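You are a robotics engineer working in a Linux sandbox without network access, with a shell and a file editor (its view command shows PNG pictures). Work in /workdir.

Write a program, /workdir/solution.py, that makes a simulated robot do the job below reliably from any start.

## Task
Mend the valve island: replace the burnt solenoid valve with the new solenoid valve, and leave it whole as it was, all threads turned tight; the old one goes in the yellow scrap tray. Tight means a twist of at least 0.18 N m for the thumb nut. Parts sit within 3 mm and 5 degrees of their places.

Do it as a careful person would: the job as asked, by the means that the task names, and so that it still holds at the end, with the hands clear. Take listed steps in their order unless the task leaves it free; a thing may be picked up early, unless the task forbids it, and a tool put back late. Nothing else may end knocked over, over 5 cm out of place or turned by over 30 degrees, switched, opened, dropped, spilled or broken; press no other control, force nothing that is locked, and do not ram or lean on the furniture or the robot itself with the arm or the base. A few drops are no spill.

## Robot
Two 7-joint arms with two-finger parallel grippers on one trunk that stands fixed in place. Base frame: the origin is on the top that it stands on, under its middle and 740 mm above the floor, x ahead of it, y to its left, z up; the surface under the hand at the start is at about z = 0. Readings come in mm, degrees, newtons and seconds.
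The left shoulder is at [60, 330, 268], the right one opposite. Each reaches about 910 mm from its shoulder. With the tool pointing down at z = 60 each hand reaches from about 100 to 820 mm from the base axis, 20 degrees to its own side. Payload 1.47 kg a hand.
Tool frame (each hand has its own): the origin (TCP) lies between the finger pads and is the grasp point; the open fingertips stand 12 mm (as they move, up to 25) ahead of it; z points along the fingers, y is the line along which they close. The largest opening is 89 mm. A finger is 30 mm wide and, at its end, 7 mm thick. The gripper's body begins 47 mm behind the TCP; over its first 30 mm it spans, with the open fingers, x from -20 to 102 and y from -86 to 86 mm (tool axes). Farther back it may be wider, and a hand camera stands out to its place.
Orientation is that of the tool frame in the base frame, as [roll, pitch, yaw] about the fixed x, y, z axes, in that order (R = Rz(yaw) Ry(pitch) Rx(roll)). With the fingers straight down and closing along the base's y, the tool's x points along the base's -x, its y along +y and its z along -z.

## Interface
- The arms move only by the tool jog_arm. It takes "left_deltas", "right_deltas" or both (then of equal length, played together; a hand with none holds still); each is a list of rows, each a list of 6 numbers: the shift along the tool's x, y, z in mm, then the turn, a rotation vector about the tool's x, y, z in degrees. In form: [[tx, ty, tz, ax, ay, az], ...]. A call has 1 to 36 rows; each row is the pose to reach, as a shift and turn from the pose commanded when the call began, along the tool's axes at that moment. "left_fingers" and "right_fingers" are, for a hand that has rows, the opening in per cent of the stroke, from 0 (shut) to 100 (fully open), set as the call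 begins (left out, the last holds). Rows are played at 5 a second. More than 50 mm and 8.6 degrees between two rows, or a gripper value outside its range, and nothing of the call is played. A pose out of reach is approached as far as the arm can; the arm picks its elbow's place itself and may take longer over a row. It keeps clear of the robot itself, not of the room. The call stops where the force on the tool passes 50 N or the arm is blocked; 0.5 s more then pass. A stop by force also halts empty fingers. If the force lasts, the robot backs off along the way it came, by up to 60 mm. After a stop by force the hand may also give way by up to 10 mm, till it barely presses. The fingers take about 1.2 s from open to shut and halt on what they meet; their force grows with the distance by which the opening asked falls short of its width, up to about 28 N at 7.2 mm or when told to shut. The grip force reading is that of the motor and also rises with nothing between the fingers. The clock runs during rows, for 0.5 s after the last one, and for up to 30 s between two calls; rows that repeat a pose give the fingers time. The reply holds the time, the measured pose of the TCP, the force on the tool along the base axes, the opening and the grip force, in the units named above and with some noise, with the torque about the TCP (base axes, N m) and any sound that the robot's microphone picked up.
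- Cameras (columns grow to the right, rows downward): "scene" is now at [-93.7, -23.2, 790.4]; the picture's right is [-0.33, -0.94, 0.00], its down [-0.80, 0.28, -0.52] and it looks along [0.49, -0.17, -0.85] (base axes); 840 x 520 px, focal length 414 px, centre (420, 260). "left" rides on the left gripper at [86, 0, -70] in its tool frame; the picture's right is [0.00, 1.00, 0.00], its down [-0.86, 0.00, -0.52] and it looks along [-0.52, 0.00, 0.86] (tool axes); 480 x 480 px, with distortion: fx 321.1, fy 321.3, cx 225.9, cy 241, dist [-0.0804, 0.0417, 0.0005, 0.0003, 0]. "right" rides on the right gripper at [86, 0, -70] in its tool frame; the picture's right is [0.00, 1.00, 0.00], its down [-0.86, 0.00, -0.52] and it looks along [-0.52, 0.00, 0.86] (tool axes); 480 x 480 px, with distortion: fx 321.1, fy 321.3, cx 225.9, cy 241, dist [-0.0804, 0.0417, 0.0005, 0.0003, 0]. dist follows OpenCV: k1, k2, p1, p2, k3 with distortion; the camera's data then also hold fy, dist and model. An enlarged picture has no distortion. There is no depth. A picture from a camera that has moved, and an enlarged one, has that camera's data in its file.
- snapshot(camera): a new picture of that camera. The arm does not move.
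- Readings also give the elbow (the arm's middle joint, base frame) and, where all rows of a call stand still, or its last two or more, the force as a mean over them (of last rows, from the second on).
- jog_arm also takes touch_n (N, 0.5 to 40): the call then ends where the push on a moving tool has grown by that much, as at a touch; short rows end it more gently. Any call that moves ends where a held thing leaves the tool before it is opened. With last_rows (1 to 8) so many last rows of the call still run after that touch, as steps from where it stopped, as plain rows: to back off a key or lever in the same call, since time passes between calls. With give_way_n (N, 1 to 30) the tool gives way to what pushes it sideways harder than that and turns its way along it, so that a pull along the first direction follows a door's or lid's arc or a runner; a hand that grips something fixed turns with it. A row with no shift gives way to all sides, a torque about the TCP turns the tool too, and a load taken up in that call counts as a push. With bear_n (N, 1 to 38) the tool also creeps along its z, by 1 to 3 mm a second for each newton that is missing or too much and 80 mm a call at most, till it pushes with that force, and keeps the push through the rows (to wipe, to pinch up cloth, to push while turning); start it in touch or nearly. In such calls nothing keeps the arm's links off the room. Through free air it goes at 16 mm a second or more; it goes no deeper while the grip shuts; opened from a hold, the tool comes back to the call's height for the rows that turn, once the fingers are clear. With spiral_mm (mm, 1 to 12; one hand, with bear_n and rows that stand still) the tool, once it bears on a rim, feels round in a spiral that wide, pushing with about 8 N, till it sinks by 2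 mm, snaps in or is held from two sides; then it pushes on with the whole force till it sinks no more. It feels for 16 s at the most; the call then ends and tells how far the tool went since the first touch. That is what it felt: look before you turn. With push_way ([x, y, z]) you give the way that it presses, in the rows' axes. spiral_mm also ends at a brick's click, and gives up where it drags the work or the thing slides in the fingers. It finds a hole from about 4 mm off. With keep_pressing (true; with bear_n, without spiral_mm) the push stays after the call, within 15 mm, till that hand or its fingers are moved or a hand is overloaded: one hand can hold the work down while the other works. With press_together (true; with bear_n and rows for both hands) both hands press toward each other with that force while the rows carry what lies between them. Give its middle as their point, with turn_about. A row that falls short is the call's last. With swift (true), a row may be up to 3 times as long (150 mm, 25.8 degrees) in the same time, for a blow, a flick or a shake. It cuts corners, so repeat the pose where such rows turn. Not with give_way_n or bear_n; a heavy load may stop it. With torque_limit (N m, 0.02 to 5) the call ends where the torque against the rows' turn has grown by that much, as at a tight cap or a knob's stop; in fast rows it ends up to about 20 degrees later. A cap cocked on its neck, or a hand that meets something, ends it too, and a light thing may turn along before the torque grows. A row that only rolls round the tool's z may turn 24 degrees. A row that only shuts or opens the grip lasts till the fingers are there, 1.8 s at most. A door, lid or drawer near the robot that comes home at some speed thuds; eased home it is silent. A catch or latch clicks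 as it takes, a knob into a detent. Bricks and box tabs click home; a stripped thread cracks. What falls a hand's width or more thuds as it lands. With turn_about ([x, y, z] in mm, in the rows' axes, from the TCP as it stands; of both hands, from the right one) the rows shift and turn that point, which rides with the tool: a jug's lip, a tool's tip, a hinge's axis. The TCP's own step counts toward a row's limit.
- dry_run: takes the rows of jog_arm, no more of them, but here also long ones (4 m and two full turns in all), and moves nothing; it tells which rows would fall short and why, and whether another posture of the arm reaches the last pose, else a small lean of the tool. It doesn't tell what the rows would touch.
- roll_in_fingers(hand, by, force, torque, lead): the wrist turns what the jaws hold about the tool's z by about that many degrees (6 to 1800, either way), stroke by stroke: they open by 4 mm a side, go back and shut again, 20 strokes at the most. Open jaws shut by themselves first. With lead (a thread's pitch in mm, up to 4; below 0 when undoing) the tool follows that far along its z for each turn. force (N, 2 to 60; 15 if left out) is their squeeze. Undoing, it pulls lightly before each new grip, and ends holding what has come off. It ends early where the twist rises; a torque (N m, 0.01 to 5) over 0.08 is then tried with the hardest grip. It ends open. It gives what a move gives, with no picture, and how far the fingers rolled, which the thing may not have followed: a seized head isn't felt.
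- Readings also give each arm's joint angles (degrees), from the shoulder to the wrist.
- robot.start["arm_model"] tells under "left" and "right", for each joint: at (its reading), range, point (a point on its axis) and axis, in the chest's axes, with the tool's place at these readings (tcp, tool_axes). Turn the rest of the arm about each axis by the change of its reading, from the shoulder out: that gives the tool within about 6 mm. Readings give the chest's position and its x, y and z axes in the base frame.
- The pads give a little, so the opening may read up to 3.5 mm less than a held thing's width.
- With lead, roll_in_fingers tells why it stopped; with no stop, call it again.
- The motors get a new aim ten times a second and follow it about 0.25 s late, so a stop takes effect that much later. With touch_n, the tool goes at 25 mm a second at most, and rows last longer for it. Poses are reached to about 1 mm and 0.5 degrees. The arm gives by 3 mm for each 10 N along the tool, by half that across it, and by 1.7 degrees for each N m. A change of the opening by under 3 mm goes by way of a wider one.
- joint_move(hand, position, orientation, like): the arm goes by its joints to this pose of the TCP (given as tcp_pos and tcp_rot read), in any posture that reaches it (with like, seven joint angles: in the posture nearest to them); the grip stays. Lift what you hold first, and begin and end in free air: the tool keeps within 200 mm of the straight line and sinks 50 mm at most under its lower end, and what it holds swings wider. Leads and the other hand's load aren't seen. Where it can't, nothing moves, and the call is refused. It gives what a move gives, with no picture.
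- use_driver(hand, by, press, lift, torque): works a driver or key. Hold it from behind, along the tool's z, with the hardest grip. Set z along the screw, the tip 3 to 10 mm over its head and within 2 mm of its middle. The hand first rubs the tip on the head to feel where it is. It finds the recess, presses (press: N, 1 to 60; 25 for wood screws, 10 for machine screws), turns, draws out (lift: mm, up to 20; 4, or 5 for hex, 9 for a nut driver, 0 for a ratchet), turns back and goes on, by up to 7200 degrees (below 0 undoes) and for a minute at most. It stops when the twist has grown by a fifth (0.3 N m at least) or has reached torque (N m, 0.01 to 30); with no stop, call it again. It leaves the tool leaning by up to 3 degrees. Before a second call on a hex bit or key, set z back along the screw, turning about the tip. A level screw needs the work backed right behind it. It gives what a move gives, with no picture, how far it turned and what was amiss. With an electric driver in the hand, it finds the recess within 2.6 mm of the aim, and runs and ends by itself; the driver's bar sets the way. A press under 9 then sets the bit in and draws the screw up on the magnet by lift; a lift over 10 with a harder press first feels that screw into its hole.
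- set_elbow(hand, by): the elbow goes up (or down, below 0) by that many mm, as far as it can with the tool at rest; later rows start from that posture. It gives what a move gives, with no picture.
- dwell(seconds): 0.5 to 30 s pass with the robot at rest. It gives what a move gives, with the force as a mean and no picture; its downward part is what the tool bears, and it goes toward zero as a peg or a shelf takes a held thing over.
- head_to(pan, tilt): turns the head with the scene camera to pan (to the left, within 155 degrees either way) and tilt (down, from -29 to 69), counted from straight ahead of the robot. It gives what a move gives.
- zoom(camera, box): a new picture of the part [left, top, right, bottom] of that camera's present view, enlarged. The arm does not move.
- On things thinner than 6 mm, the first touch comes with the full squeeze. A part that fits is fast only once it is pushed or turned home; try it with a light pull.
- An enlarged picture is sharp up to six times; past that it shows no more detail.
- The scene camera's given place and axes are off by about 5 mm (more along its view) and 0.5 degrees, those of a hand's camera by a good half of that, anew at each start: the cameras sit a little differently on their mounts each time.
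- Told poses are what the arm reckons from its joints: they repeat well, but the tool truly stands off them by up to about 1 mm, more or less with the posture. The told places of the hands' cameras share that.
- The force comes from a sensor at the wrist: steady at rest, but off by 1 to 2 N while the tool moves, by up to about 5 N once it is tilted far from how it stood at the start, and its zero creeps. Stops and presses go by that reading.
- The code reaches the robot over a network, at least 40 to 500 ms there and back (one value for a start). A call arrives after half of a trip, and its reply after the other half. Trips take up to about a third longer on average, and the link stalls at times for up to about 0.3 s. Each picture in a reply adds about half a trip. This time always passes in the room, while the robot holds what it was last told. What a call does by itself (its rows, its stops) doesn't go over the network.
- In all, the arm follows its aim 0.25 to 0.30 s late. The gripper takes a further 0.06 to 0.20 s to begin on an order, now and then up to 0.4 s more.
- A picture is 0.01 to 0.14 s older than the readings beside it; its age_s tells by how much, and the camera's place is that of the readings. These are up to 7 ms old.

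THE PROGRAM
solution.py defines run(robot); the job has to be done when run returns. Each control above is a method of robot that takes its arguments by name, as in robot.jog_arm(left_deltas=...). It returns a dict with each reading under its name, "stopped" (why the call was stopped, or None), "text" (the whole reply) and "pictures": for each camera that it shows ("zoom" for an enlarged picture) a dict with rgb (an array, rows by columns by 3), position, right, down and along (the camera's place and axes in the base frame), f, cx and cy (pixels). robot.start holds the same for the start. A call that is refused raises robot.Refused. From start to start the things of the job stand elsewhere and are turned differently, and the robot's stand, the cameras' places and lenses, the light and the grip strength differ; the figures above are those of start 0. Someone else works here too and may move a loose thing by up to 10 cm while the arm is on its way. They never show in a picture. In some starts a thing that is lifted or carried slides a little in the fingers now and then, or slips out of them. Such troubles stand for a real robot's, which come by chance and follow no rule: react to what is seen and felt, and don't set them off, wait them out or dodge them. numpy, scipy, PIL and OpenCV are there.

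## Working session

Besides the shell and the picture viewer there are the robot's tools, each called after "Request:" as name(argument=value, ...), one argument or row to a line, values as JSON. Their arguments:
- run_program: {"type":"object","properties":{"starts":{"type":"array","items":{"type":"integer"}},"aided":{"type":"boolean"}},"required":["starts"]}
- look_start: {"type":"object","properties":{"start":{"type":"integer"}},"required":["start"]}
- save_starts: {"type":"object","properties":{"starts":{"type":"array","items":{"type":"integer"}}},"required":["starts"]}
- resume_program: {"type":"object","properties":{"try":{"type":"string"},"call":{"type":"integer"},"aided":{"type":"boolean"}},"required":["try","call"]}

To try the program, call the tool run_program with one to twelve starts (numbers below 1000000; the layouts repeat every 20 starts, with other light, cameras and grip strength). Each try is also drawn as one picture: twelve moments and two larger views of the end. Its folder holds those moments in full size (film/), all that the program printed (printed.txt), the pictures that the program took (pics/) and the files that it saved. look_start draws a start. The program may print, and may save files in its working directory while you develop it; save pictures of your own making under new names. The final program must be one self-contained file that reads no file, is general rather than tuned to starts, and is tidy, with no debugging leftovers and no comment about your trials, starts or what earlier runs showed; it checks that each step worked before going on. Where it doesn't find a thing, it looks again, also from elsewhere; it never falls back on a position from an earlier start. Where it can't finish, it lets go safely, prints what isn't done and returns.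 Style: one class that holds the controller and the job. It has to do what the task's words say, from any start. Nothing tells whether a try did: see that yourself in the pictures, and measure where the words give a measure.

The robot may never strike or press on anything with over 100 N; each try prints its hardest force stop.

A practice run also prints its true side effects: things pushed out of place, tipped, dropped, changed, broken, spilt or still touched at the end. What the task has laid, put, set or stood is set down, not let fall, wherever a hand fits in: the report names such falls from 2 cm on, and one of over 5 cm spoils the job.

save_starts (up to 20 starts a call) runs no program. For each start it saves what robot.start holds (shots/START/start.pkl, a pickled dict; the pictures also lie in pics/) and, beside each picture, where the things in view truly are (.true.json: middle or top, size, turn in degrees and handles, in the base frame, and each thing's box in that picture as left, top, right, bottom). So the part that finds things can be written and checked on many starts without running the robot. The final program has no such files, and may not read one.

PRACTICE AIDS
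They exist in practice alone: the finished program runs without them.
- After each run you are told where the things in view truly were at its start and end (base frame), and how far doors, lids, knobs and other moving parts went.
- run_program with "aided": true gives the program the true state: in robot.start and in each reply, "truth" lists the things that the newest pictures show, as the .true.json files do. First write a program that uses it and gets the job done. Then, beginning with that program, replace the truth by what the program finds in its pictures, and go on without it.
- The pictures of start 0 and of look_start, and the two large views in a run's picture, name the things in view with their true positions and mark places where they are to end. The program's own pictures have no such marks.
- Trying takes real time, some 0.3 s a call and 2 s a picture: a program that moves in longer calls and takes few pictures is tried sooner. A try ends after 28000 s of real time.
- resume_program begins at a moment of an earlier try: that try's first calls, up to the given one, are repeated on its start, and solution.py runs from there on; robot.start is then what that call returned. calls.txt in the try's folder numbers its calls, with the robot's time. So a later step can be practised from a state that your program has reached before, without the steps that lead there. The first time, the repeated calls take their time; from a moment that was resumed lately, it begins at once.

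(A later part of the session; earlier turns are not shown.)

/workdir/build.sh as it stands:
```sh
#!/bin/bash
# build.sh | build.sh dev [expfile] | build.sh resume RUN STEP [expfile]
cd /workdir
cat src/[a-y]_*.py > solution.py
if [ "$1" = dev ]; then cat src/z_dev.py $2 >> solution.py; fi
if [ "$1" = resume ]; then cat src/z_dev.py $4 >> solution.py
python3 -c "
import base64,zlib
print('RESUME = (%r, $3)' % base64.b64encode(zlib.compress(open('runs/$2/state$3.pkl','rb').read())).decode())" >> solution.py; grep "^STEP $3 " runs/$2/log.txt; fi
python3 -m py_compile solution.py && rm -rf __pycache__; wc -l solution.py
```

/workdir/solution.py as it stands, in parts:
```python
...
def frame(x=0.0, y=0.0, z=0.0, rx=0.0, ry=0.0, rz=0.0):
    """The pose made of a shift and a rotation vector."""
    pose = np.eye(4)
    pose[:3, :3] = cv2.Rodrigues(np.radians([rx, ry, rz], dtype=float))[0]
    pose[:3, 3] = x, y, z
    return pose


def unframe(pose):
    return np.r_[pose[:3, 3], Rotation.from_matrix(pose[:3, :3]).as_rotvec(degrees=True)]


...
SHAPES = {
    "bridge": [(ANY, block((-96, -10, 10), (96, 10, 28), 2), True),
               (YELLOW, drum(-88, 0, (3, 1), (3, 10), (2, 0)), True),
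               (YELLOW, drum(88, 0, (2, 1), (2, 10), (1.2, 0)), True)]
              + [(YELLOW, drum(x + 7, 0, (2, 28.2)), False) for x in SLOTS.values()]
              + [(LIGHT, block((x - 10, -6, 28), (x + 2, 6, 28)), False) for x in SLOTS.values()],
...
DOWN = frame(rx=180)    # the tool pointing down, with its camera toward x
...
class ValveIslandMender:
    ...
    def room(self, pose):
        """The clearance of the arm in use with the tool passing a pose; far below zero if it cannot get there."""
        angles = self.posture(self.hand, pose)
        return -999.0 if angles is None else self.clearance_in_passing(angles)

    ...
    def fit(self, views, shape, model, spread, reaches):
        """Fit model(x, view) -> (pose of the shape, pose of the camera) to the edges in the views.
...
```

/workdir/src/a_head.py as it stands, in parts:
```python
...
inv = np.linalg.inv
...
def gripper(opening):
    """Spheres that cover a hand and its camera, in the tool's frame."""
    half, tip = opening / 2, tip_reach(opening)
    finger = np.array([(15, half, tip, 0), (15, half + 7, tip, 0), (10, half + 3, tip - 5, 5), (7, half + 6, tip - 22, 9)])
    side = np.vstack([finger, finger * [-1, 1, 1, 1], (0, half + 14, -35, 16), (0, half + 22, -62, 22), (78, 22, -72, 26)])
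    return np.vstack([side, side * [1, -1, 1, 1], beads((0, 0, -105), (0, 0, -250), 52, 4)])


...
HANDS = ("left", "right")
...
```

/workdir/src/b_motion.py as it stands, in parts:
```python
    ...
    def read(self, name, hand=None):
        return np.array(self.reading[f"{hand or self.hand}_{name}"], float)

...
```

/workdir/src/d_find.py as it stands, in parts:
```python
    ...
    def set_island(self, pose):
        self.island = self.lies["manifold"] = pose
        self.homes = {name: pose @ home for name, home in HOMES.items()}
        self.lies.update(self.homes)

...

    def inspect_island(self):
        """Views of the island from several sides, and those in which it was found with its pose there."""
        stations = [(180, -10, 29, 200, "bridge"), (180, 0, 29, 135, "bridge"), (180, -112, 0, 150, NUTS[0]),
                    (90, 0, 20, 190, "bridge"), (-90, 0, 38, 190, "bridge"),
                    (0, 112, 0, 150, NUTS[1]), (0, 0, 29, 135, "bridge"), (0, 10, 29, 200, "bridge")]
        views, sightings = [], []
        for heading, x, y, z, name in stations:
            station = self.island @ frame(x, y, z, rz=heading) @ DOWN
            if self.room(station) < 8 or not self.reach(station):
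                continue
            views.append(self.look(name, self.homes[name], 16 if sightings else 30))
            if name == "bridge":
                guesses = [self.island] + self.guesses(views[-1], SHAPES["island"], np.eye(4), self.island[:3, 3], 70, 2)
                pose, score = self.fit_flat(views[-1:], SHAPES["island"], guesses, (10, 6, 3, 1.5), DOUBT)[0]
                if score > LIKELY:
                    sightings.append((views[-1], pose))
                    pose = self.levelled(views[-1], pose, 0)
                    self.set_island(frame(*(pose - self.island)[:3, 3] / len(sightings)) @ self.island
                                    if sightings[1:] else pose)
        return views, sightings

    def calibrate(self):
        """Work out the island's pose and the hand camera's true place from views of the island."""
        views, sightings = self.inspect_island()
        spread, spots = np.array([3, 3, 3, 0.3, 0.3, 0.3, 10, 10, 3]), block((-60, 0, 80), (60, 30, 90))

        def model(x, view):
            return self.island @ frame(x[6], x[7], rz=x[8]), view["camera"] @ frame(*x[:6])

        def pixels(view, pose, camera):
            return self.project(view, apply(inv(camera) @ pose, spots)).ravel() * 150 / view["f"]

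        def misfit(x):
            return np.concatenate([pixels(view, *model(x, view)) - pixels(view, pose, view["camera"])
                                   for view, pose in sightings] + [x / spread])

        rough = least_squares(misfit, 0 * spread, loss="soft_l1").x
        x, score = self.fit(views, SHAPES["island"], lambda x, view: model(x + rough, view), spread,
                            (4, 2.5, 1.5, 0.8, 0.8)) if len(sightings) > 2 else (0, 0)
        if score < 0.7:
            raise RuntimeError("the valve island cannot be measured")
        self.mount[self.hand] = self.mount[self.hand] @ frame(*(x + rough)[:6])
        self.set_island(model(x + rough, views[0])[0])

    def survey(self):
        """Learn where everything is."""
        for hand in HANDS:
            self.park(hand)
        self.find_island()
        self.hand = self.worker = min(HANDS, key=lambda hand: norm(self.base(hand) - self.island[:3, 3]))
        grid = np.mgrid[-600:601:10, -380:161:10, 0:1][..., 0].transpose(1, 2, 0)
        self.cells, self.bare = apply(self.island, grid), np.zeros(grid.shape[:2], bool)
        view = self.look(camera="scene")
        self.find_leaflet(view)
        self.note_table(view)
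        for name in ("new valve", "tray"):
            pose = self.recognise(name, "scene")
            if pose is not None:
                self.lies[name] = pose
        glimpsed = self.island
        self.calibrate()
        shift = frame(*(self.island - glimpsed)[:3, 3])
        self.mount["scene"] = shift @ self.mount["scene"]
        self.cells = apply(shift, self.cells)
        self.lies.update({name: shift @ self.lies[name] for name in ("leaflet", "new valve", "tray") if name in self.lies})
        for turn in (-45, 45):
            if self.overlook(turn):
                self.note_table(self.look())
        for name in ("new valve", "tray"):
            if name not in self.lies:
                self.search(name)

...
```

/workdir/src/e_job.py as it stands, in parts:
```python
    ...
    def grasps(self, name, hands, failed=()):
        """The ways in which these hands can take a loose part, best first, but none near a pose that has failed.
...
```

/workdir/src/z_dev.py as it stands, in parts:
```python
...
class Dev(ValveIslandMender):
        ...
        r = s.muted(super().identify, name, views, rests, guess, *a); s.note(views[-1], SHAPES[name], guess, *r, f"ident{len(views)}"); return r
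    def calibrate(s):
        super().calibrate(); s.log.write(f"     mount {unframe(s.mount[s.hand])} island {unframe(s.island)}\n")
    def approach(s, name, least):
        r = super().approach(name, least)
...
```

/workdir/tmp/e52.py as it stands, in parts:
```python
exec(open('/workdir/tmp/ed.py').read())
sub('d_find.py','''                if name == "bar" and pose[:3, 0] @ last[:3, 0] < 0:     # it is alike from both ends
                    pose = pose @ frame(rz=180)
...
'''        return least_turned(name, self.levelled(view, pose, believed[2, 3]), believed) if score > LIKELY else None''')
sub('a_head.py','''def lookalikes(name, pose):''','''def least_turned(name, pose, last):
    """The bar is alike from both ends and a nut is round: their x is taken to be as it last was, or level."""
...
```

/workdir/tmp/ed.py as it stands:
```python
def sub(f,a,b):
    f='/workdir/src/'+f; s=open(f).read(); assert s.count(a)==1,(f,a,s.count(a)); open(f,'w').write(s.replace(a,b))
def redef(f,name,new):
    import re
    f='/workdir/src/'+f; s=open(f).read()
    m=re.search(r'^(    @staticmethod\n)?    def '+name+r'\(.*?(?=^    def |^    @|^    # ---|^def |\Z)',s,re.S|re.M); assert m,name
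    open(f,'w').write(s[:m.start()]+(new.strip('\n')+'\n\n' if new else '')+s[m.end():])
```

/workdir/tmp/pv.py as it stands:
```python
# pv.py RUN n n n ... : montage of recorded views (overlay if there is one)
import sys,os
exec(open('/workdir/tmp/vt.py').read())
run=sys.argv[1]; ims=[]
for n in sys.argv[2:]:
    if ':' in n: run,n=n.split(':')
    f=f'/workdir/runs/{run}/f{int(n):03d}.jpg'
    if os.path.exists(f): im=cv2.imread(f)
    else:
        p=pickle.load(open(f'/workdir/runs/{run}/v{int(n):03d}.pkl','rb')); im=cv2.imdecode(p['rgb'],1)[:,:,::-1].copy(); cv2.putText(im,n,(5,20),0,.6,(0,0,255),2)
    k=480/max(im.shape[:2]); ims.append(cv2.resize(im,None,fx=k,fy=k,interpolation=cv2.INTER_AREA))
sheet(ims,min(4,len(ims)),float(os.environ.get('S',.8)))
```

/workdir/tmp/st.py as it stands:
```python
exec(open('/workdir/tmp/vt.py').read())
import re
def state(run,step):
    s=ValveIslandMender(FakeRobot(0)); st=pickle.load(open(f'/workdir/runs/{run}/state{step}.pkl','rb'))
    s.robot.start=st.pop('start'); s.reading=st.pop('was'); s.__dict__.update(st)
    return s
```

```bash
cd /workdir && for r in runs/0*_start{3,123}; do echo $r; awk '/STEP 7/,/STEP 8/' $r/log.txt | grep -E "grasp|close_on" | cut -c1-170 | head -5; done; sed -n '160,162p' runs/036_start163/calls.txt | cut -c1-300; python3 tmp/pv.py 036_start163 158 166 168 170
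```

```text
runs/014_start3
runs/020_start3
     grasp new valve ('right', 180, 0, 56, True)
#147 t306 pick/close_on/move r {'fingers': 78.44} [-34.4 -75.9  94.8] h-177.2 t0.0 F[0.3 0.1 0. ] Tz-0.01 op69.5 
#148 t310 pick/close_on/feel r {'touch_n': 6} [-34.4 -76.5  44.7] h-177.2 t0.1 F[ 0.4 -0.1  1. ] Tz-0.03 op69.5 STOP12 force 
#149 t311 pick/close_on/move r  [-34.4 -76.5  94.6] h-177.2 t0.0 F[0.2 0.4 0. ] Tz-0.02 op69.5 
     grasp new valve ('right', 90, 0, 20, False)
runs/026_start3
     grasp new valve right hold[ 0.   0.  39.5] z[ 0.  0. -1.] y[0. 1. 0.] w56 gap17 fit True
     grasp new valve right hold[-18.8   0.   25.2] z[ 0.87 -0.   -0.5 ] y[-0. -1.  0.] w56 gap14 fit False
#206 t437 pick/close_on/move r {'fingers': 78.73} [ -13.1 -118.2   83.9] h-28.9 t30.2 F[-0.   1.3  0.1] Tz0.08 op70.4 
#207 t440 pick/close_on/feel r {'touch_n': 6} [ -13.  -118.5   28.6] h-28.9 t30.2 F[0.1 1.2 0.2] Tz0.06 op70.4 
#208 t443 pick/close_on/fingers r {'fingers': 0} [ -12.9 -118.4   28.8] h-28.8 t30.2 F[-0.1  1.3  0.6] Tz0.06 op56.1 
runs/033_start123
     grasp new valve right hold[ 0.   0.  39.5] z[ 0. -0. -1.] y[ 0. -1.  0.] w56 gap16 fit True
#251 t495 pick/close_on/move r {'fingers': 80.56} [-34.1 -78.1  94.9] h1.9 t0.1 F[-0.4  0.1  0.1] Tz0.01 op71.2 
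#252 t498 pick/close_on/feel r {'touch_n': 6} [-33.7 -78.   39.6] h1.9 t0.1 F[ 0.3 -0.6  0.5] Tz0.0 op71.2 
#253 t500 pick/close_on/fingers r {'fingers': 0} [-34.1 -77.3  40.1] h1.9 t0.1 F[-0.1 -0.1  0.6] Tz0.02 op56.0 
#254 pick/close_on/note_held/look right [97, 207, 343, 454]
160 336.9 s jog_arm
161 338.2 s jog_arm
162 340.9 s joint_move
```

View /workdir/tmp/a.png

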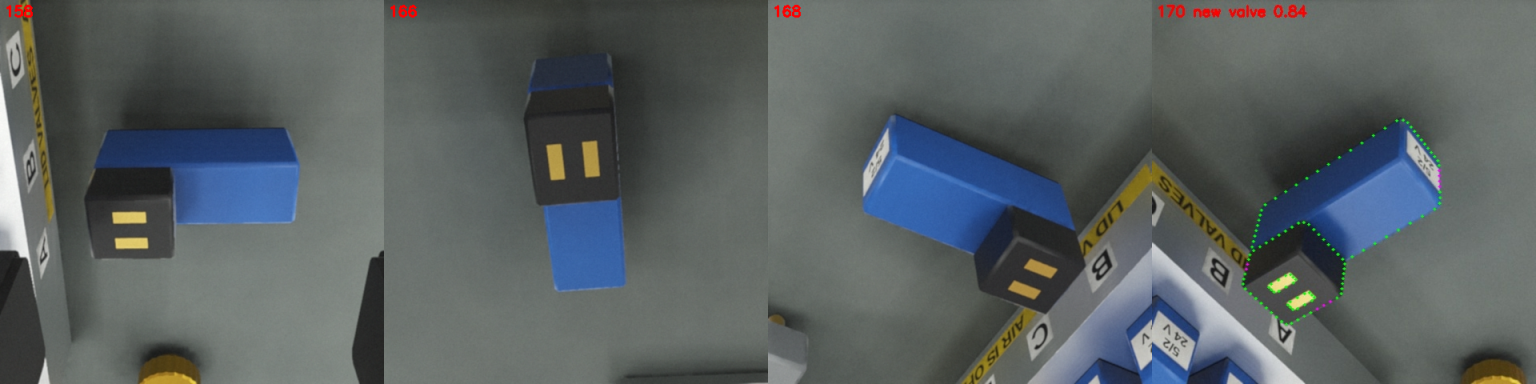

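```bash
cd /workdir && cat > tmp/e53.py <<'EOF'
exec(open('/workdir/tmp/ed.py').read())
sub('a_head.py','''    side = np.vstack([finger, finger * [-1, 1, 1, 1], (0, half + 14, -35, 16), (0, half + 22, -62, 22), (78, 22, -72, 26)])
''','''    knuckles = [(0, half + 16, tip - 42, 13), (0, half + 14, -35, 16), (0, half + 22, -62, 22)]
    side = np.vstack([finger, finger * [-1, 1, 1, 1], knuckles, (78, 22, -72, 26)])
''')
EOF
python3 tmp/e53.py; cat > tmp/t42.py <<'EOF'
exec(open('/workdir/tmp/st.py').read())
for run in sorted(glob.glob('runs/03[2356]_*')):
    run=run[5:]
    if not os.path.exists(f'runs/{run}/state7.pkl'): continue
    s=state(run,7)
    g=next(s.grasps('new valve',HANDS),None)
    print(run,(inv(s.island)@s.lies['new valve'])[:2,3].round(), None if g is None else (g[0],g[1][:3,2].round(2),g[2],round(g[3],1),g[4]))
EOF
python3 tmp/t42.py
```

```text
032_start113 [ -43. -101.] ('right', array([ 0.14, -0.  , -0.99]), 56, 22, True)
032_start114 [-168.  112.] ('right', array([ 0., -0., -1.]), 56, 22, True)
032_start115 [-258.  168.] ('right', array([ 0., -0., -1.]), 56, 22, True)
032_start116 [-137.  -71.] ('right', array([ 0.,  0., -1.]), 56, 22, True)
032_start117 [-186.   21.] ('right', array([ 0.,  0., -1.]), 56, 22, True)
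032_start118 [-360.  105.] ('right', array([ 0.,  0., -1.]), 56, 22, True)
032_start119 [-296.  189.] ('right', array([ 0., -0., -1.]), 56, 22, True)
032_start120 [-165.  107.] ('right', array([ 0., -0., -1.]), 56, 22, True)
032_start121 [-193.   83.] ('right', array([ 0.,  0., -1.]), 56, 22, True)
033_start122 [-144.  121.] ('right', array([-0.14,  0.  , -0.99]), 56, 22, True)
033_start123 [-36. -78.] ('right', array([ 0., -0., -1.]), 56, np.float64(10.5), True)
033_start124 [-300.  117.] ('right', array([ 0., -0., -1.]), 56, 22, True)
033_start126 [-27. -85.] ('right', array([ 0., -0., -1.]), 56, 22, True)
033_start128 [-189.  113.] ('right', array([ 0., -0., -1.]), 56, 22, True)
033_start130 [-109.  -75.] ('right', array([ 0.,  0., -1.]), 56, np.float64(17.2), True)
033_start132 [-201.  -55.] ('left', array([ 0., -0., -1.]), 56, 22, True)
033_start135 [-254.  168.] ('right', array([ 0., -0., -1.]), 56, 22, True)
036_start149 [-377.   29.] ('right', array([ 0.  ,  0.26, -0.97]), np.float64(19.999999999999996), 22, False)
036_start152 [-199.  -54.] ('left', array([ 0., -0., -1.]), 56, 22, True)
036_start163 [-35. -77.] ('right', array([ 0., -0., -1.]), np.float64(20.0), 22, False)
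036_start167 [-137.  -93.] ('right', array([ 0.,  0., -1.]), 56, 22, True)
036_start174 [-166.  115.] ('right', array([ 0., -0., -1.]), 56, 22, True)
036_start178 [-362.   99.] ('right', array([ 0.,  0., -1.]), 56, 22, True)
```

```bash
cd /workdir && cat > tmp/e54.py <<'EOF'
exec(open('/workdir/tmp/ed.py').read())
sub('d_find.py','''    def inspect_island(self):
        """Views of the island from several sides, and those in which it was found with its pose there."""''',
'''    def inspect_island(self, turn):
        """Views of the island from several sides, all turned so far, and those in which it was found with its pose there."""''')
sub('d_find.py','''frame(x, y, z, rz=heading) @ DOWN
            if self.room(station) < 8''','''frame(x, y, z, rz=heading + turn) @ DOWN
            if self.room(station) < 8''')
sub('d_find.py','''    def calibrate(self):
        """Work out the island's pose and the hand camera's true place from views of the island."""
        views, sightings = self.inspect_island()
''','''    def calibrate(self, views, sightings):
        """Work out the island's pose and the hand camera's true place. Tells whether the views bear them out."""
        if len(sightings) < 3:
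            return False
''')
sub('d_find.py','''        x, score = self.fit(views, SHAPES["island"], lambda x, view: model(x + rough, view), spread,
                            (4, 2.5, 1.5, 0.8, 0.8)) if len(sightings) > 2 else (0, 0)
        if score < 0.7:
            raise RuntimeError("the valve island cannot be measured")
        self.mount[self.hand] = self.mount[self.hand] @ frame(*(x + rough)[:6])
        self.set_island(model(x + rough, views[0])[0])
''','''        x, score = self.fit(views, SHAPES["island"], lambda x, view: model(x + rough, view), spread, (4, 2.5, 1.5, 0.8, 0.8))
        if score < 0.7:
            return False
        self.mount[self.hand] = self.mount[self.hand] @ frame(*(x + rough)[:6])
        self.set_island(model(x + rough, views[0])[0])
        return True
''')
sub('d_find.py','''        self.calibrate()
''','''        if not any(self.calibrate(*self.inspect_island(turn)) for turn in (0, 20, -20)):
            raise RuntimeError("the valve island cannot be measured")
''')
sub('z_dev.py','''    def calibrate(s):
        super().calibrate(); s.log.write(f"     mount {unframe(s.mount[s.hand])} island {unframe(s.island)}\\n")''',
'''    def calibrate(s, *a):
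        r = super().calibrate(*a); s.log.write(f"     mount {unframe(s.mount[s.hand])} island {unframe(s.island)} {r}\\n"); return r''')
EOF
python3 tmp/e54.py && ./build.sh && grep -n "#" solution.py | cut -c1-170; awk 'length>128' solution.py | cut -c1-60; python3 - <<'EOF'
import ast,builtins,re
src=open('/workdir/solution.py').read(); t=ast.parse(src)
defs=[n.name for n in ast.walk(t) if isinstance(n,ast.FunctionDef)]
for d in defs:
    if len(re.findall(r'\b'+d+r'\b',src))<2: print('unused',d)
for n in t.body:
    if isinstance(n,ast.Assign):
        for x in ast.walk(n.targets[0]):
            if isinstance(x,ast.Name) and len(re.findall(r'\b'+x.id+r'\b',src))<2: print('unused',x.id)
print([n.name for n in t.body if isinstance(n,ast.ClassDef)], 'open(' in src, 'truth' in src)
EOF
```

```text
1470 solution.py
107:# A shape is a list of convex marks, its body first: (what sets it off from its surround, its points, is it solid).
150:# The boxes that a thing fills, each as its lowest and its highest corner.
159:LEVELS = (0, 34, 60, 74)    # the heights on which a fallen part may come to rest
161:# For each part: the TCP's height over its foot in the grip, its width between the fingers,
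162:# and how far over its seat it first meets the island.
166:# The ways in which each part can lie on the table, upright first.
198:DOWN = frame(rx=180)    # the tool pointing down, with its camera toward x
199:PADS = frame(z=18)      # the middle of a grip in the tool's frame
200:WRIST_TURN = 140        # how far the last joint is turned either way
201:HOVER = 55              # how far over a grip the hand stands to look
203:TURNING_HEIGHT = 33     # of the TCP over a nut's seat while it turns the nut
204:PITCH = 1.0             # of the nuts' thread
205:THREAD = 5.7            # how far a nut rises before it is off its thread
206:TIGHT, FIRM = 0.25, 0.42    # the twists (N m) that a nut has to withstand, and that it is given at most
207:DOUBT = 5               # how far a hand's camera may sit from its told place
208:LIKELY = 0.45           # the share of a thing's outline that a picture has to show
221:        self.aim = {hand: self.tool(hand) for hand in HANDS}        # the commanded poses
222:        self.lenses, self.mount = {}, {}        # each camera's whole view, and its pose on what carries it
225:        self.hand = self.worker = HANDS[0]      # the hand now in use, and the one that works on the island
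227:        self.lies = {}                          # the pose of each thing that is not in the hand
228:        self.homes = {}                         # the pose of each part in its seat
230:        self.grip = self.seems = np.eye(4)      # the held part's pose in the tool's frame, and how a picture showed it
231:        self.cells, self.bare = None, None      # a grid over the table, and where it was seen to be empty
234:    # ------------------------------------------------------------------ moving
361:    # ------------------------------------------------------------------ the arms and the room around them
450:    # ------------------------------------------------------------------ seeing
703:    # ------------------------------------------------------------------ finding
976:    # ------------------------------------------------------------------ choosing a grip
1043:    # ------------------------------------------------------------------ handling
1289:    # ------------------------------------------------------------------ work on the island
1361:    # ------------------------------------------------------------------ the thumb nuts
1428:    # ------------------------------------------------------------------ the job
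            row = self.fit_pose([view], SHAPES["valve row"],
        return max(RESTS[self.held], key=lambda rest: min(se
unused run
unused __init__
['ValveIslandMender'] False False
```

Request:
run_program(
  starts=[300,301,302,303,304,306,307,308,309,310],
)

```text
start 300: the program ran to its end; ended at 899 s after 398 calls; force stops 0; side effects: none; picture: runs/037_start300/film.png
truly, at the start (base frame, mm): clamp bar middle [310.0, -143.0, 69.0], turned -45.0 degrees; solenoid valve middle [273.0, -89.0, 50.0], turned -45.0 degrees; solenoid valve middle [296.0, -112.0, 50.0], turned -45.0 degrees; solenoid valve middle [318.0, -134.0, 50.0], turned -45.0 degrees; new solenoid valve middle [271.0, 51.0, 25.0], turned -10.0 degrees; solenoid valve middle [363.0, -180.0, 50.0], turned -45.0 degrees; thumb nut middle [231.0, -64.0, 72.0], turned -45.0 degrees; thumb nut middle [389.0, -222.0, 72.0], turned -45.0 degrees; contact bridge middle [330.0, -122.0, 78.0], turned -45.0 degrees; burnt solenoid valve middle [341.0, -157.0, 50.0], turned -45.0 degrees; yellow scrap tray top [537.0, -340.0, 4.0], turned -45.0 degrees; leaflet middle [485.0, 79.0, 133.0], turned -44.0 degrees; scrap tray middle [537.0, -340.0, 15.0], turned -45.0 degrees; valve holder middle [134.0, 64.0, 8.0], turned -45.0 degrees
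truly, at the end (base frame, mm): clamp bar middle [309.0, -143.0, 69.0], turned -45.0 degrees; solenoid valve middle [273.0, -89.0, 50.0], turned -45.0 degrees; solenoid valve middle [296.0, -112.0, 50.0], turned -45.0 degrees; solenoid valve middle [318.0, -134.0, 50.0], turned -45.0 degrees; new solenoid valve middle [341.0, -157.0, 50.0], turned -45.0 degrees; solenoid valve middle [363.0, -180.0, 50.0], turned -45.0 degrees; thumb nut middle [231.0, -64.0, 72.0], turned -172.0 degrees; thumb nut middle [389.0, -222.0, 72.0], turned -15.0 degrees; contact bridge middle [330.0, -122.0, 78.0], turned -45.0 degrees; burnt solenoid valve middle [538.0, -340.0, 29.0], turned 135.0 degrees; yellow scrap tray top [537.0, -340.0, 4.0], turned -45.0 degrees; leaflet middle [485.0, 79.0, 133.0], turned -44.0 degrees; valve holder middle [134.0, 64.0, 8.0], turned -45.0 degrees; scrap tray middle [537.0, -340.0, 15.0], turned -45.0 degrees
Done: look round
Done: take the contact bridge off
Done: take the nut at A off
Done: take the nut at E off
Done: take the clamp bar off
Done: find the burnt valve
Done: put the burnt valve in the tray
Done: plug the new valve in
Done: lay the clamp bar on
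Done: tighten the nut at A
Done: tighten the nut at E
The bridge slipped out of the fingers.
Done: plug the contact bridge on

start 301: the program ran to its end; ended at 595 s after 282 calls; force stops 0; side effects: none; picture: runs/037_start301/film.png
truly, at the start (base frame, mm): clamp bar middle [345.0, -178.0, 69.0], turned -45.0 degrees; solenoid valve middle [308.0, -125.0, 50.0], turned -45.0 degrees; solenoid valve middle [331.0, -147.0, 50.0], turned -45.0 degrees; solenoid valve middle [354.0, -170.0, 50.0], turned -45.0 degrees; new solenoid valve middle [267.0, 17.0, 25.0], turned -132.0 degrees; solenoid valve middle [399.0, -215.0, 50.0], turned -45.0 degrees; thumb nut middle [266.0, -99.0, 72.0], turned -45.0 degrees; thumb nut middle [424.0, -257.0, 72.0], turned -45.0 degrees; contact bridge middle [366.0, -158.0, 78.0], turned -45.0 degrees; burnt solenoid valve middle [376.0, -192.0, 50.0], turned -45.0 degrees; yellow scrap tray top [573.0, -375.0, 4.0], turned -45.0 degrees; leaflet middle [488.0, 59.0, 133.0], turned -40.0 degrees; scrap tray middle [573.0, -375.0, 15.0], turned -45.0 degrees; valve holder middle [170.0, 28.0, 8.0], turned -45.0 degrees
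truly, at the end (base frame, mm): clamp bar middle [346.0, -178.0, 69.0], turned -45.0 degrees; solenoid valve middle [308.0, -125.0, 50.0], turned -45.0 degrees; solenoid valve middle [331.0, -147.0, 50.0], turned -45.0 degrees; solenoid valve middle [354.0, -170.0, 50.0], turned -45.0 degrees; new solenoid valve middle [376.0, -192.0, 50.0], turned -45.0 degrees; solenoid valve middle [399.0, -215.0, 50.0], turned -45.0 degrees; thumb nut middle [266.0, -99.0, 72.0], turned -57.0 degrees; thumb nut middle [424.0, -257.0, 72.0], turned 29.0 degrees; contact bridge middle [366.0, -158.0, 78.0], turned -45.0 degrees; burnt solenoid valve middle [574.0, -375.0, 29.0], turned 135.0 degrees; yellow scrap tray top [573.0, -375.0, 4.0], turned -45.0 degrees; leaflet middle [488.0, 59.0, 133.0], turned -40.0 degrees; valve holder middle [170.0, 28.0, 8.0], turned -45.0 degrees; scrap tray middle [573.0, -375.0, 15.0], turned -45.0 degrees
Done: look round
Done: take the contact bridge off
Done: take the nut at A off
Done: take the nut at E off
Done: take the clamp bar off
Done: find the burnt valve
Done: put the burnt valve in the tray
Done: plug the new valve in
Done: lay the clamp bar on
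Done: tighten the nut at A
Done: tighten the nut at E
Done: plug the contact bridge on

start 302: the program ran to its end; ended at 660 s after 276 calls; force stops 0; side effects: none; picture: runs/037_start302/film.png
truly, at the start (base frame, mm): clamp bar middle [274.0, -108.0, 69.0], turned -45.0 degrees; solenoid valve middle [238.0, -54.0, 50.0], turned -45.0 degrees; solenoid valve middle [260.0, -76.0, 50.0], turned -45.0 degrees; solenoid valve middle [283.0, -99.0, 50.0], turned -45.0 degrees; new solenoid valve middle [259.0, 80.0, 25.0], turned -108.0 degrees; solenoid valve middle [328.0, -144.0, 50.0], turned -45.0 degrees; thumb nut middle [195.0, -28.0, 72.0], turned -45.0 degrees; thumb nut middle [354.0, -187.0, 72.0], turned -45.0 degrees; contact bridge middle [295.0, -87.0, 78.0], turned -45.0 degrees; burnt solenoid valve middle [305.0, -122.0, 50.0], turned -45.0 degrees; yellow scrap tray top [502.0, -304.0, 4.0], turned -45.0 degrees; leaflet middle [490.0, 61.0, 133.0], turned -43.0 degrees; scrap tray middle [502.0, -304.0, 15.0], turned -45.0 degrees
truly, at the end (base frame, mm): clamp bar middle [275.0, -107.0, 69.0], turned -45.0 degrees; solenoid valve middle [238.0, -54.0, 50.0], turned -45.0 degrees; solenoid valve middle [260.0, -76.0, 50.0], turned -45.0 degrees; solenoid valve middle [283.0, -99.0, 50.0], turned -45.0 degrees; new solenoid valve middle [306.0, -122.0, 50.0], turned -45.0 degrees; solenoid valve middle [328.0, -144.0, 50.0], turned -45.0 degrees; thumb nut middle [195.0, -28.0, 72.0], turned -72.0 degrees; thumb nut middle [354.0, -187.0, 72.0], turned -68.0 degrees; contact bridge middle [295.0, -87.0, 79.0], turned -45.0 degrees; burnt solenoid valve middle [503.0, -305.0, 29.0], turned 135.0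 degrees; yellow scrap tray top [502.0, -304.0, 4.0], turned -45.0 degrees; leaflet middle [490.0, 61.0, 133.0], turned -43.0 degrees; valve holder middle [99.0, 99.0, 8.0], turned -45.0 degrees; scrap tray middle [502.0, -304.0, 15.0], turned -45.0 degrees
Done: look round
Done: take the contact bridge off
Done: take the nut at A off
Done: take the nut at E off
Done: take the clamp bar off
Done: find the burnt valve
Done: put the burnt valve in the tray
Done: plug the new valve in
Done: lay the clamp bar on
Done: tighten the nut at A
Done: tighten the nut at E
Done: plug the contact bridge on

start 303: the program ran to its end; ended at 623 s after 282 calls; force stops 0; side effects: none; picture: runs/037_start303/film.png
truly, at the start (base frame, mm): clamp bar middle [345.0, -108.0, 69.0], turned -45.0 degrees; solenoid valve middle [308.0, -54.0, 50.0], turned -45.0 degrees; solenoid valve middle [331.0, -76.0, 50.0], turned -45.0 degrees; solenoid valve middle [354.0, -99.0, 50.0], turned -45.0 degrees; new solenoid valve middle [266.0, -138.0, 25.0], turned -43.0 degrees; solenoid valve middle [399.0, -144.0, 50.0], turned -45.0 degrees; thumb nut middle [266.0, -28.0, 72.0], turned -45.0 degrees; thumb nut middle [424.0, -187.0, 72.0], turned -45.0 degrees; contact bridge middle [366.0, -87.0, 78.0], turned -45.0 degrees; burnt solenoid valve middle [376.0, -122.0, 50.0], turned -45.0 degrees; yellow scrap tray top [573.0, -304.0, 4.0], turned -45.0 degrees; scrap tray middle [573.0, -304.0, 15.0], turned -45.0 degrees; leaflet middle [593.0, 10.0, 133.0], turned -43.0 degrees; valve holder middle [170.0, 99.0, 8.0], turned -45.0 degrees
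truly, at the end (base frame, mm): clamp bar middle [345.0, -107.0, 69.0], turned -45.0 degrees; solenoid valve middle [308.0, -54.0, 50.0], turned -45.0 degrees; solenoid valve middle [331.0, -76.0, 50.0], turned -45.0 degrees; solenoid valve middle [354.0, -99.0, 50.0], turned -45.0 degrees; new solenoid valve middle [376.0, -122.0, 50.0], turned -45.0 degrees; solenoid valve middle [399.0, -144.0, 50.0], turned -45.0 degrees; thumb nut middle [266.0, -28.0, 72.0], turned -62.0 degrees; thumb nut middle [424.0, -187.0, 72.0], turned -68.0 degrees; contact bridge middle [366.0, -87.0, 79.0], turned -45.0 degrees; burnt solenoid valve middle [573.0, -303.0, 29.0], turned 135.0 degrees; yellow scrap tray top [573.0, -304.0, 4.0], turned -45.0 degrees; leaflet middle [593.0, 10.0, 133.0], turned -43.0 degrees; valve holder middle [170.0, 99.0, 8.0], turned -45.0 degrees; scrap tray middle [573.0, -304.0, 15.0], turned -45.0 degrees
Done: look round
Done: take the contact bridge off
Done: take the nut at A off
Done: take the nut at E off
Done: take the clamp bar off
Done: find the burnt valve
Done: put the burnt valve in the tray
Done: plug the new valve in
Done: lay the clamp bar on
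Done: tighten the nut at A
Done: tighten the nut at E
Done: plug the contact bridge on

start 304: the program ran to its end; ended at 606 s after 284 calls; force stops 0; side effects: none; picture: runs/037_start304/film.png
truly, at the start (base frame, mm): clamp bar middle [345.0, -178.0, 69.0], turned -45.0 degrees; solenoid valve middle [308.0, -125.0, 50.0], turned -45.0 degrees; solenoid valve middle [331.0, -147.0, 50.0], turned -45.0 degrees; solenoid valve middle [354.0, -170.0, 50.0], turned -45.0 degrees; new solenoid valve middle [221.0, 115.0, 25.0], turned -151.0 degrees; solenoid valve middle [399.0, -215.0, 50.0], turned -45.0 degrees; thumb nut middle [266.0, -99.0, 72.0], turned -45.0 degrees; thumb nut middle [424.0, -257.0, 72.0], turned -45.0 degrees; contact bridge middle [366.0, -158.0, 78.0], turned -45.0 degrees; burnt solenoid valve middle [376.0, -192.0, 50.0], turned -45.0 degrees; yellow scrap tray top [573.0, -375.0, 4.0], turned -45.0 degrees; leaflet middle [498.0, 44.0, 133.0], turned -46.0 degrees; scrap tray middle [573.0, -375.0, 15.0], turned -45.0 degrees; valve holder middle [170.0, 28.0, 8.0], turned -45.0 degrees
truly, at the end (base frame, mm): clamp bar middle [345.0, -178.0, 69.0], turned -45.0 degrees; solenoid valve middle [308.0, -125.0, 50.0], turned -45.0 degrees; solenoid valve middle [331.0, -147.0, 50.0], turned -45.0 degrees; solenoid valve middle [354.0, -170.0, 50.0], turned -45.0 degrees; new solenoid valve middle [376.0, -192.0, 50.0], turned -45.0 degrees; solenoid valve middle [399.0, -215.0, 50.0], turned -45.0 degrees; thumb nut middle [266.0, -99.0, 72.0], turned -57.0 degrees; thumb nut middle [424.0, -257.0, 72.0], turned 32.0 degrees; contact bridge middle [366.0, -158.0, 79.0], turned -45.0 degrees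; burnt solenoid valve middle [573.0, -375.0, 29.0], turned 135.0 degrees; yellow scrap tray top [573.0, -375.0, 4.0], turned -45.0 degrees; leaflet middle [498.0, 44.0, 133.0], turned -46.0 degrees; valve holder middle [170.0, 28.0, 8.0], turned -45.0 degrees; scrap tray middle [573.0, -375.0, 15.0], turned -45.0 degrees
Done: look round
Done: take the contact bridge off
Done: take the nut at A off
Done: take the nut at E off
Done: take the clamp bar off
Done: find the burnt valve
Done: put the burnt valve in the tray
Done: plug the new valve in
Done: lay the clamp bar on
Done: tighten the nut at A
Done: tighten the nut at E
Done: plug the contact bridge on

start 306: the program ran to its end; ended at 718 s after 288 calls; force stops 0; side effects: none; picture: runs/037_start306/film.png
truly, at the start (base frame, mm): clamp bar middle [345.0, -108.0, 69.0], turned -45.0 degrees; solenoid valve middle [308.0, -54.0, 50.0], turned -45.0 degrees; solenoid valve middle [331.0, -76.0, 50.0], turned -45.0 degrees; solenoid valve middle [354.0, -99.0, 50.0], turned -45.0 degrees; new solenoid valve middle [267.0, -149.0, 25.0], turned 14.0 degrees; solenoid valve middle [399.0, -144.0, 50.0], turned -45.0 degrees; thumb nut middle [266.0, -28.0, 72.0], turned -45.0 degrees; thumb nut middle [424.0, -187.0, 72.0], turned -45.0 degrees; contact bridge middle [366.0, -87.0, 78.0], turned -45.0 degrees; burnt solenoid valve middle [376.0, -122.0, 50.0], turned -45.0 degrees; yellow scrap tray top [573.0, -304.0, 4.0], turned -45.0 degrees; leaflet middle [533.0, 40.0, 133.0], turned -46.0 degrees; scrap tray middle [573.0, -304.0, 15.0], turned -45.0 degrees
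truly, at the end (base frame, mm): clamp bar middle [345.0, -107.0, 69.0], turned -45.0 degrees; solenoid valve middle [308.0, -54.0, 50.0], turned -45.0 degrees; solenoid valve middle [331.0, -76.0, 50.0], turned -45.0 degrees; solenoid valve middle [354.0, -99.0, 50.0], turned -45.0 degrees; new solenoid valve middle [376.0, -122.0, 50.0], turned -45.0 degrees; solenoid valve middle [399.0, -144.0, 50.0], turned -45.0 degrees; thumb nut middle [266.0, -28.0, 72.0], turned -56.0 degrees; thumb nut middle [424.0, -187.0, 72.0], turned -68.0 degrees; contact bridge middle [365.0, -87.0, 78.0], turned -45.0 degrees; burnt solenoid valve middle [573.0, -304.0, 29.0], turned 135.0 degrees; yellow scrap tray top [573.0, -304.0, 4.0], turned -45.0 degrees; leaflet middle [533.0, 40.0, 133.0], turned -46.0 degrees; valve holder middle [170.0, 99.0, 8.0], turned -45.0 degrees; scrap tray middle [573.0, -304.0, 15.0], turned -45.0 degrees
Done: look round
Done: take the contact bridge off
Done: take the nut at A off
Done: take the nut at E off
Done: take the clamp bar off
Done: find the burnt valve
Done: put the burnt valve in the tray
Done: plug the new valve in
Done: lay the clamp bar on
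Done: tighten the nut at A
Done: tighten the nut at E
Done: plug the contact bridge on

start 307: the program ran to its end; ended at 653 s after 291 calls; force stops 0; side effects: none; picture: runs/037_start307/film.png
truly, at the start (base frame, mm): clamp bar middle [368.0, -220.0, 69.0], turned -90.0 degrees; solenoid valve middle [380.0, -156.0, 50.0], turned -90.0 degrees; solenoid valve middle [380.0, -188.0, 50.0], turned -90.0 degrees; solenoid valve middle [380.0, -220.0, 50.0], turned -90.0 degrees; new solenoid valve middle [277.0, -83.0, 25.0], turned -32.0 degrees; solenoid valve middle [380.0, -284.0, 50.0], turned -90.0 degrees; thumb nut middle [368.0, -108.0, 72.0], turned -90.0 degrees; thumb nut middle [368.0, -332.0, 72.0], turned -90.0 degrees; contact bridge middle [397.0, -220.0, 78.0], turned -90.0 degrees; burnt solenoid valve middle [380.0, -252.0, 50.0], turned -90.0 degrees; yellow scrap tray top [390.0, -520.0, 4.0], turned -90.0 degrees; leaflet middle [629.0, -117.0, 133.0], turned -98.0 degrees; valve holder middle [390.0, 50.0, 8.0], turned -90.0 degrees; scrap tray middle [390.0, -520.0, 15.0], turned -90.0 degrees
truly, at the end (base frame, mm): clamp bar middle [368.0, -221.0, 69.0], turned -90.0 degrees; solenoid valve middle [380.0, -156.0, 50.0], turned -90.0 degrees; solenoid valve middle [380.0, -188.0, 50.0], turned -90.0 degrees; solenoid valve middle [380.0, -220.0, 50.0], turned -90.0 degrees; new solenoid valve middle [380.0, -252.0, 50.0], turned -90.0 degrees; solenoid valve middle [380.0, -284.0, 50.0], turned -90.0 degrees; thumb nut middle [368.0, -108.0, 72.0], turned 12.0 degrees; thumb nut middle [368.0, -332.0, 72.0], turned -99.0 degrees; contact bridge middle [397.0, -220.0, 79.0], turned -90.0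 degrees; burnt solenoid valve middle [391.0, -520.0, 29.0], turned 90.0 degrees; yellow scrap tray top [390.0, -520.0, 4.0], turned -90.0 degrees; leaflet middle [629.0, -117.0, 133.0], turned -98.0 degrees; valve holder middle [390.0, 50.0, 8.0], turned -90.0 degrees; scrap tray middle [390.0, -520.0, 15.0], turned -90.0 degrees
Done: look round
Done: take the contact bridge off
Done: take the nut at A off
Done: take the nut at E off
Done: take the clamp bar off
Done: find the burnt valve
Done: put the burnt valve in the tray
Done: plug the new valve in
Done: lay the clamp bar on
Done: tighten the nut at A
Done: tighten the nut at E
Done: plug the contact bridge on

start 308: the program ran to its end; ended at 891 s after 374 calls; force stops 0; side effects: none; picture: runs/037_start308/film.png
truly, at the start (base frame, mm): clamp bar middle [274.0, -108.0, 69.0], turned -45.0 degrees; solenoid valve middle [238.0, -54.0, 50.0], turned -45.0 degrees; solenoid valve middle [260.0, -76.0, 50.0], turned -45.0 degrees; solenoid valve middle [283.0, -99.0, 50.0], turned -45.0 degrees; new solenoid valve middle [222.0, 107.0, 25.0], turned 153.0 degrees; solenoid valve middle [328.0, -144.0, 50.0], turned -45.0 degrees; thumb nut middle [195.0, -28.0, 72.0], turned -45.0 degrees; thumb nut middle [354.0, -187.0, 72.0], turned -45.0 degrees; contact bridge middle [295.0, -87.0, 78.0], turned -45.0 degrees; burnt solenoid valve middle [305.0, -122.0, 50.0], turned -45.0 degrees; yellow scrap tray top [502.0, -304.0, 4.0], turned -45.0 degrees; leaflet middle [523.0, 9.0, 133.0], turned -49.0 degrees; scrap tray middle [502.0, -304.0, 15.0], turned -45.0 degrees; valve holder middle [99.0, 99.0, 8.0], turned -45.0 degrees
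truly, at the end (base frame, mm): clamp bar middle [274.0, -107.0, 69.0], turned -45.0 degrees; solenoid valve middle [238.0, -54.0, 50.0], turned -45.0 degrees; solenoid valve middle [260.0, -76.0, 50.0], turned -45.0 degrees; solenoid valve middle [283.0, -99.0, 50.0], turned -45.0 degrees; new solenoid valve middle [306.0, -122.0, 50.0], turned -45.0 degrees; solenoid valve middle [328.0, -144.0, 50.0], turned -45.0 degrees; thumb nut middle [195.0, -28.0, 72.0], turned -73.0 degrees; thumb nut middle [354.0, -187.0, 72.0], turned -69.0 degrees; contact bridge middle [295.0, -87.0, 79.0], turned -45.0 degrees; burnt solenoid valve middle [502.0, -304.0, 29.0], turned 135.0 degrees; yellow scrap tray top [502.0, -304.0, 4.0], turned -45.0 degrees; leaflet middle [523.0, 9.0, 133.0], turned -49.0 degrees; valve holder middle [99.0, 99.0, 8.0], turned -45.0 degrees; scrap tray middle [502.0, -304.0, 15.0], turned -45.0 degrees
Done: look round
Done: take the contact bridge off
Done: take the nut at A off
Done: take the nut at E off
Done: take the clamp bar off
Done: find the burnt valve
Done: put the burnt valve in the tray
The new valve slipped out of the fingers.
The new valve slipped out of the fingers.
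Done: plug the new valve in
Done: lay the clamp bar on
Done: tighten the nut at A
Done: tighten the nut at E
Done: plug the contact bridge on

start 309: the program ran to its end; ended at 742 s after 304 calls; force stops 0; side effects: none; picture: runs/037_start309/film.png
truly, at the start (base frame, mm): clamp bar middle [274.0, -108.0, 69.0], turned -45.0 degrees; solenoid valve middle [238.0, -54.0, 50.0], turned -45.0 degrees; solenoid valve middle [260.0, -76.0, 50.0], turned -45.0 degrees; solenoid valve middle [283.0, -99.0, 50.0], turned -45.0 degrees; new solenoid valve middle [35.0, 177.0, 25.0], turned 70.0 degrees; solenoid valve middle [328.0, -144.0, 50.0], turned -45.0 degrees; thumb nut middle [195.0, -28.0, 72.0], turned -45.0 degrees; thumb nut middle [354.0, -187.0, 72.0], turned -45.0 degrees; contact bridge middle [295.0, -87.0, 78.0], turned -45.0 degrees; burnt solenoid valve middle [305.0, -122.0, 50.0], turned -45.0 degrees; yellow scrap tray top [502.0, -304.0, 4.0], turned -45.0 degrees; leaflet middle [468.0, 69.0, 133.0], turned -41.0 degrees; scrap tray middle [502.0, -304.0, 15.0], turned -45.0 degrees; valve holder middle [99.0, 99.0, 8.0], turned -45.0 degrees
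truly, at the end (base frame, mm): clamp bar middle [275.0, -107.0, 69.0], turned -45.0 degrees; solenoid valve middle [238.0, -54.0, 50.0], turned -45.0 degrees; solenoid valve middle [260.0, -76.0, 50.0], turned -45.0 degrees; solenoid valve middle [283.0, -99.0, 50.0], turned -45.0 degrees; new solenoid valve middle [306.0, -122.0, 50.0], turned -45.0 degrees; solenoid valve middle [328.0, -144.0, 50.0], turned -45.0 degrees; thumb nut middle [195.0, -28.0, 72.0], turned -74.0 degrees; thumb nut middle [354.0, -187.0, 72.0], turned -70.0 degrees; contact bridge middle [295.0, -87.0, 79.0], turned -45.0 degrees; burnt solenoid valve middle [502.0, -304.0, 29.0], turned 135.0 degrees; yellow scrap tray top [502.0, -304.0, 4.0], turned -45.0 degrees; leaflet middle [468.0, 69.0, 133.0], turned -41.0 degrees; valve holder middle [99.0, 99.0, 8.0], turned -45.0 degrees; scrap tray middle [502.0, -304.0, 15.0], turned -45.0 degrees
Done: look round
Done: take the contact bridge off
Done: take the nut at A off
Done: take the nut at E off
Done: take the clamp bar off
Done: find the burnt valve
Done: put the burnt valve in the tray
Done: plug the new valve in
Done: lay the clamp bar on
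Done: tighten the nut at A
Done: tighten the nut at E
Done: plug the contact bridge on

start 310: the program ran to its end; ended at 592 s after 278 calls; force stops 0; side effects: none; picture: runs/037_start310/film.png
truly, at the start (base frame, mm): clamp bar middle [274.0, -108.0, 69.0], turned -45.0 degrees; solenoid valve middle [238.0, -54.0, 50.0], turned -45.0 degrees; solenoid valve middle [260.0, -76.0, 50.0], turned -45.0 degrees; solenoid valve middle [283.0, -99.0, 50.0], turned -45.0 degrees; new solenoid valve middle [143.0, -84.0, 25.0], turned -6.0 degrees; solenoid valve middle [328.0, -144.0, 50.0], turned -45.0 degrees; thumb nut middle [195.0, -28.0, 72.0], turned -45.0 degrees; thumb nut middle [354.0, -187.0, 72.0], turned -45.0 degrees; contact bridge middle [295.0, -87.0, 78.0], turned -45.0 degrees; burnt solenoid valve middle [305.0, -122.0, 50.0], turned -45.0 degrees; yellow scrap tray top [502.0, -304.0, 4.0], turned -45.0 degrees; leaflet middle [469.0, 59.0, 133.0], turned -39.0 degrees; scrap tray middle [502.0, -304.0, 15.0], turned -45.0 degrees
truly, at the end (base frame, mm): clamp bar middle [275.0, -107.0, 69.0], turned -45.0 degrees; solenoid valve middle [238.0, -54.0, 50.0], turned -45.0 degrees; solenoid valve middle [260.0, -76.0, 50.0], turned -45.0 degrees; solenoid valve middle [283.0, -99.0, 50.0], turned -45.0 degrees; new solenoid valve middle [306.0, -122.0, 50.0], turned -45.0 degrees; solenoid valve middle [328.0, -144.0, 50.0], turned -45.0 degrees; thumb nut middle [195.0, -28.0, 72.0], turned -74.0 degrees; thumb nut middle [354.0, -187.0, 72.0], turned -69.0 degrees; contact bridge middle [295.0, -87.0, 78.0], turned -45.0 degrees; burnt solenoid valve middle [502.0, -303.0, 29.0], turned 135.0 degrees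; yellow scrap tray top [502.0, -304.0, 4.0], turned -45.0 degrees; leaflet middle [469.0, 59.0, 133.0], turned -39.0 degrees; valve holder middle [99.0, 99.0, 8.0], turned -45.0 degrees; scrap tray middle [502.0, -304.0, 15.0], turned -45.0 degrees
Done: look round
Done: take the contact bridge off
Done: take the nut at A off
Done: take the nut at E off
Done: take the clamp bar off
Done: find the burnt valve
Done: put the burnt valve in the tray
Done: plug the new valve in
Done: lay the clamp bar on
Done: tighten the nut at A
Done: tighten the nut at E
Done: plug the contact bridge on
```

View /workdir/runs/037_start308/film.png

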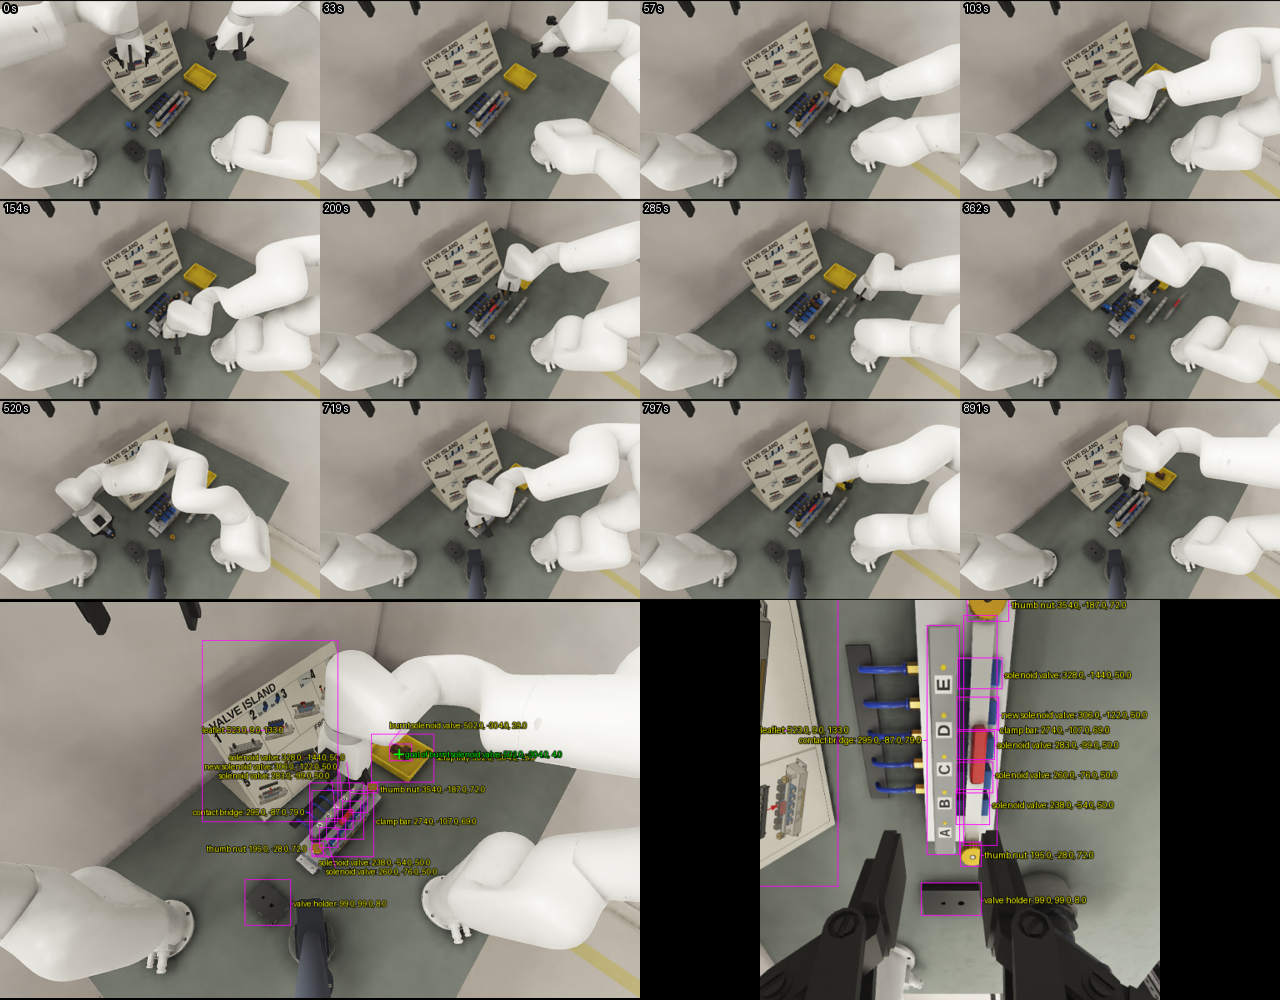

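```bash
cd /workdir; cp solution.py tmp/final_037.py; ls runs/037_start308/pics | head -8; ls runs/037_start308/pics | wc -l; ls runs/037_start308
```

```text
000_left.json
000_left.png
000_right.json
000_right.png
000_scene.json
000_scene.png
003_zoom.json
003_zoom.png
162
calls.txt
film
film.png
pics
printed.txt
solution.py
```

```bash
cd /workdir && ./build.sh dev
```

```text
1601 solution.py
```

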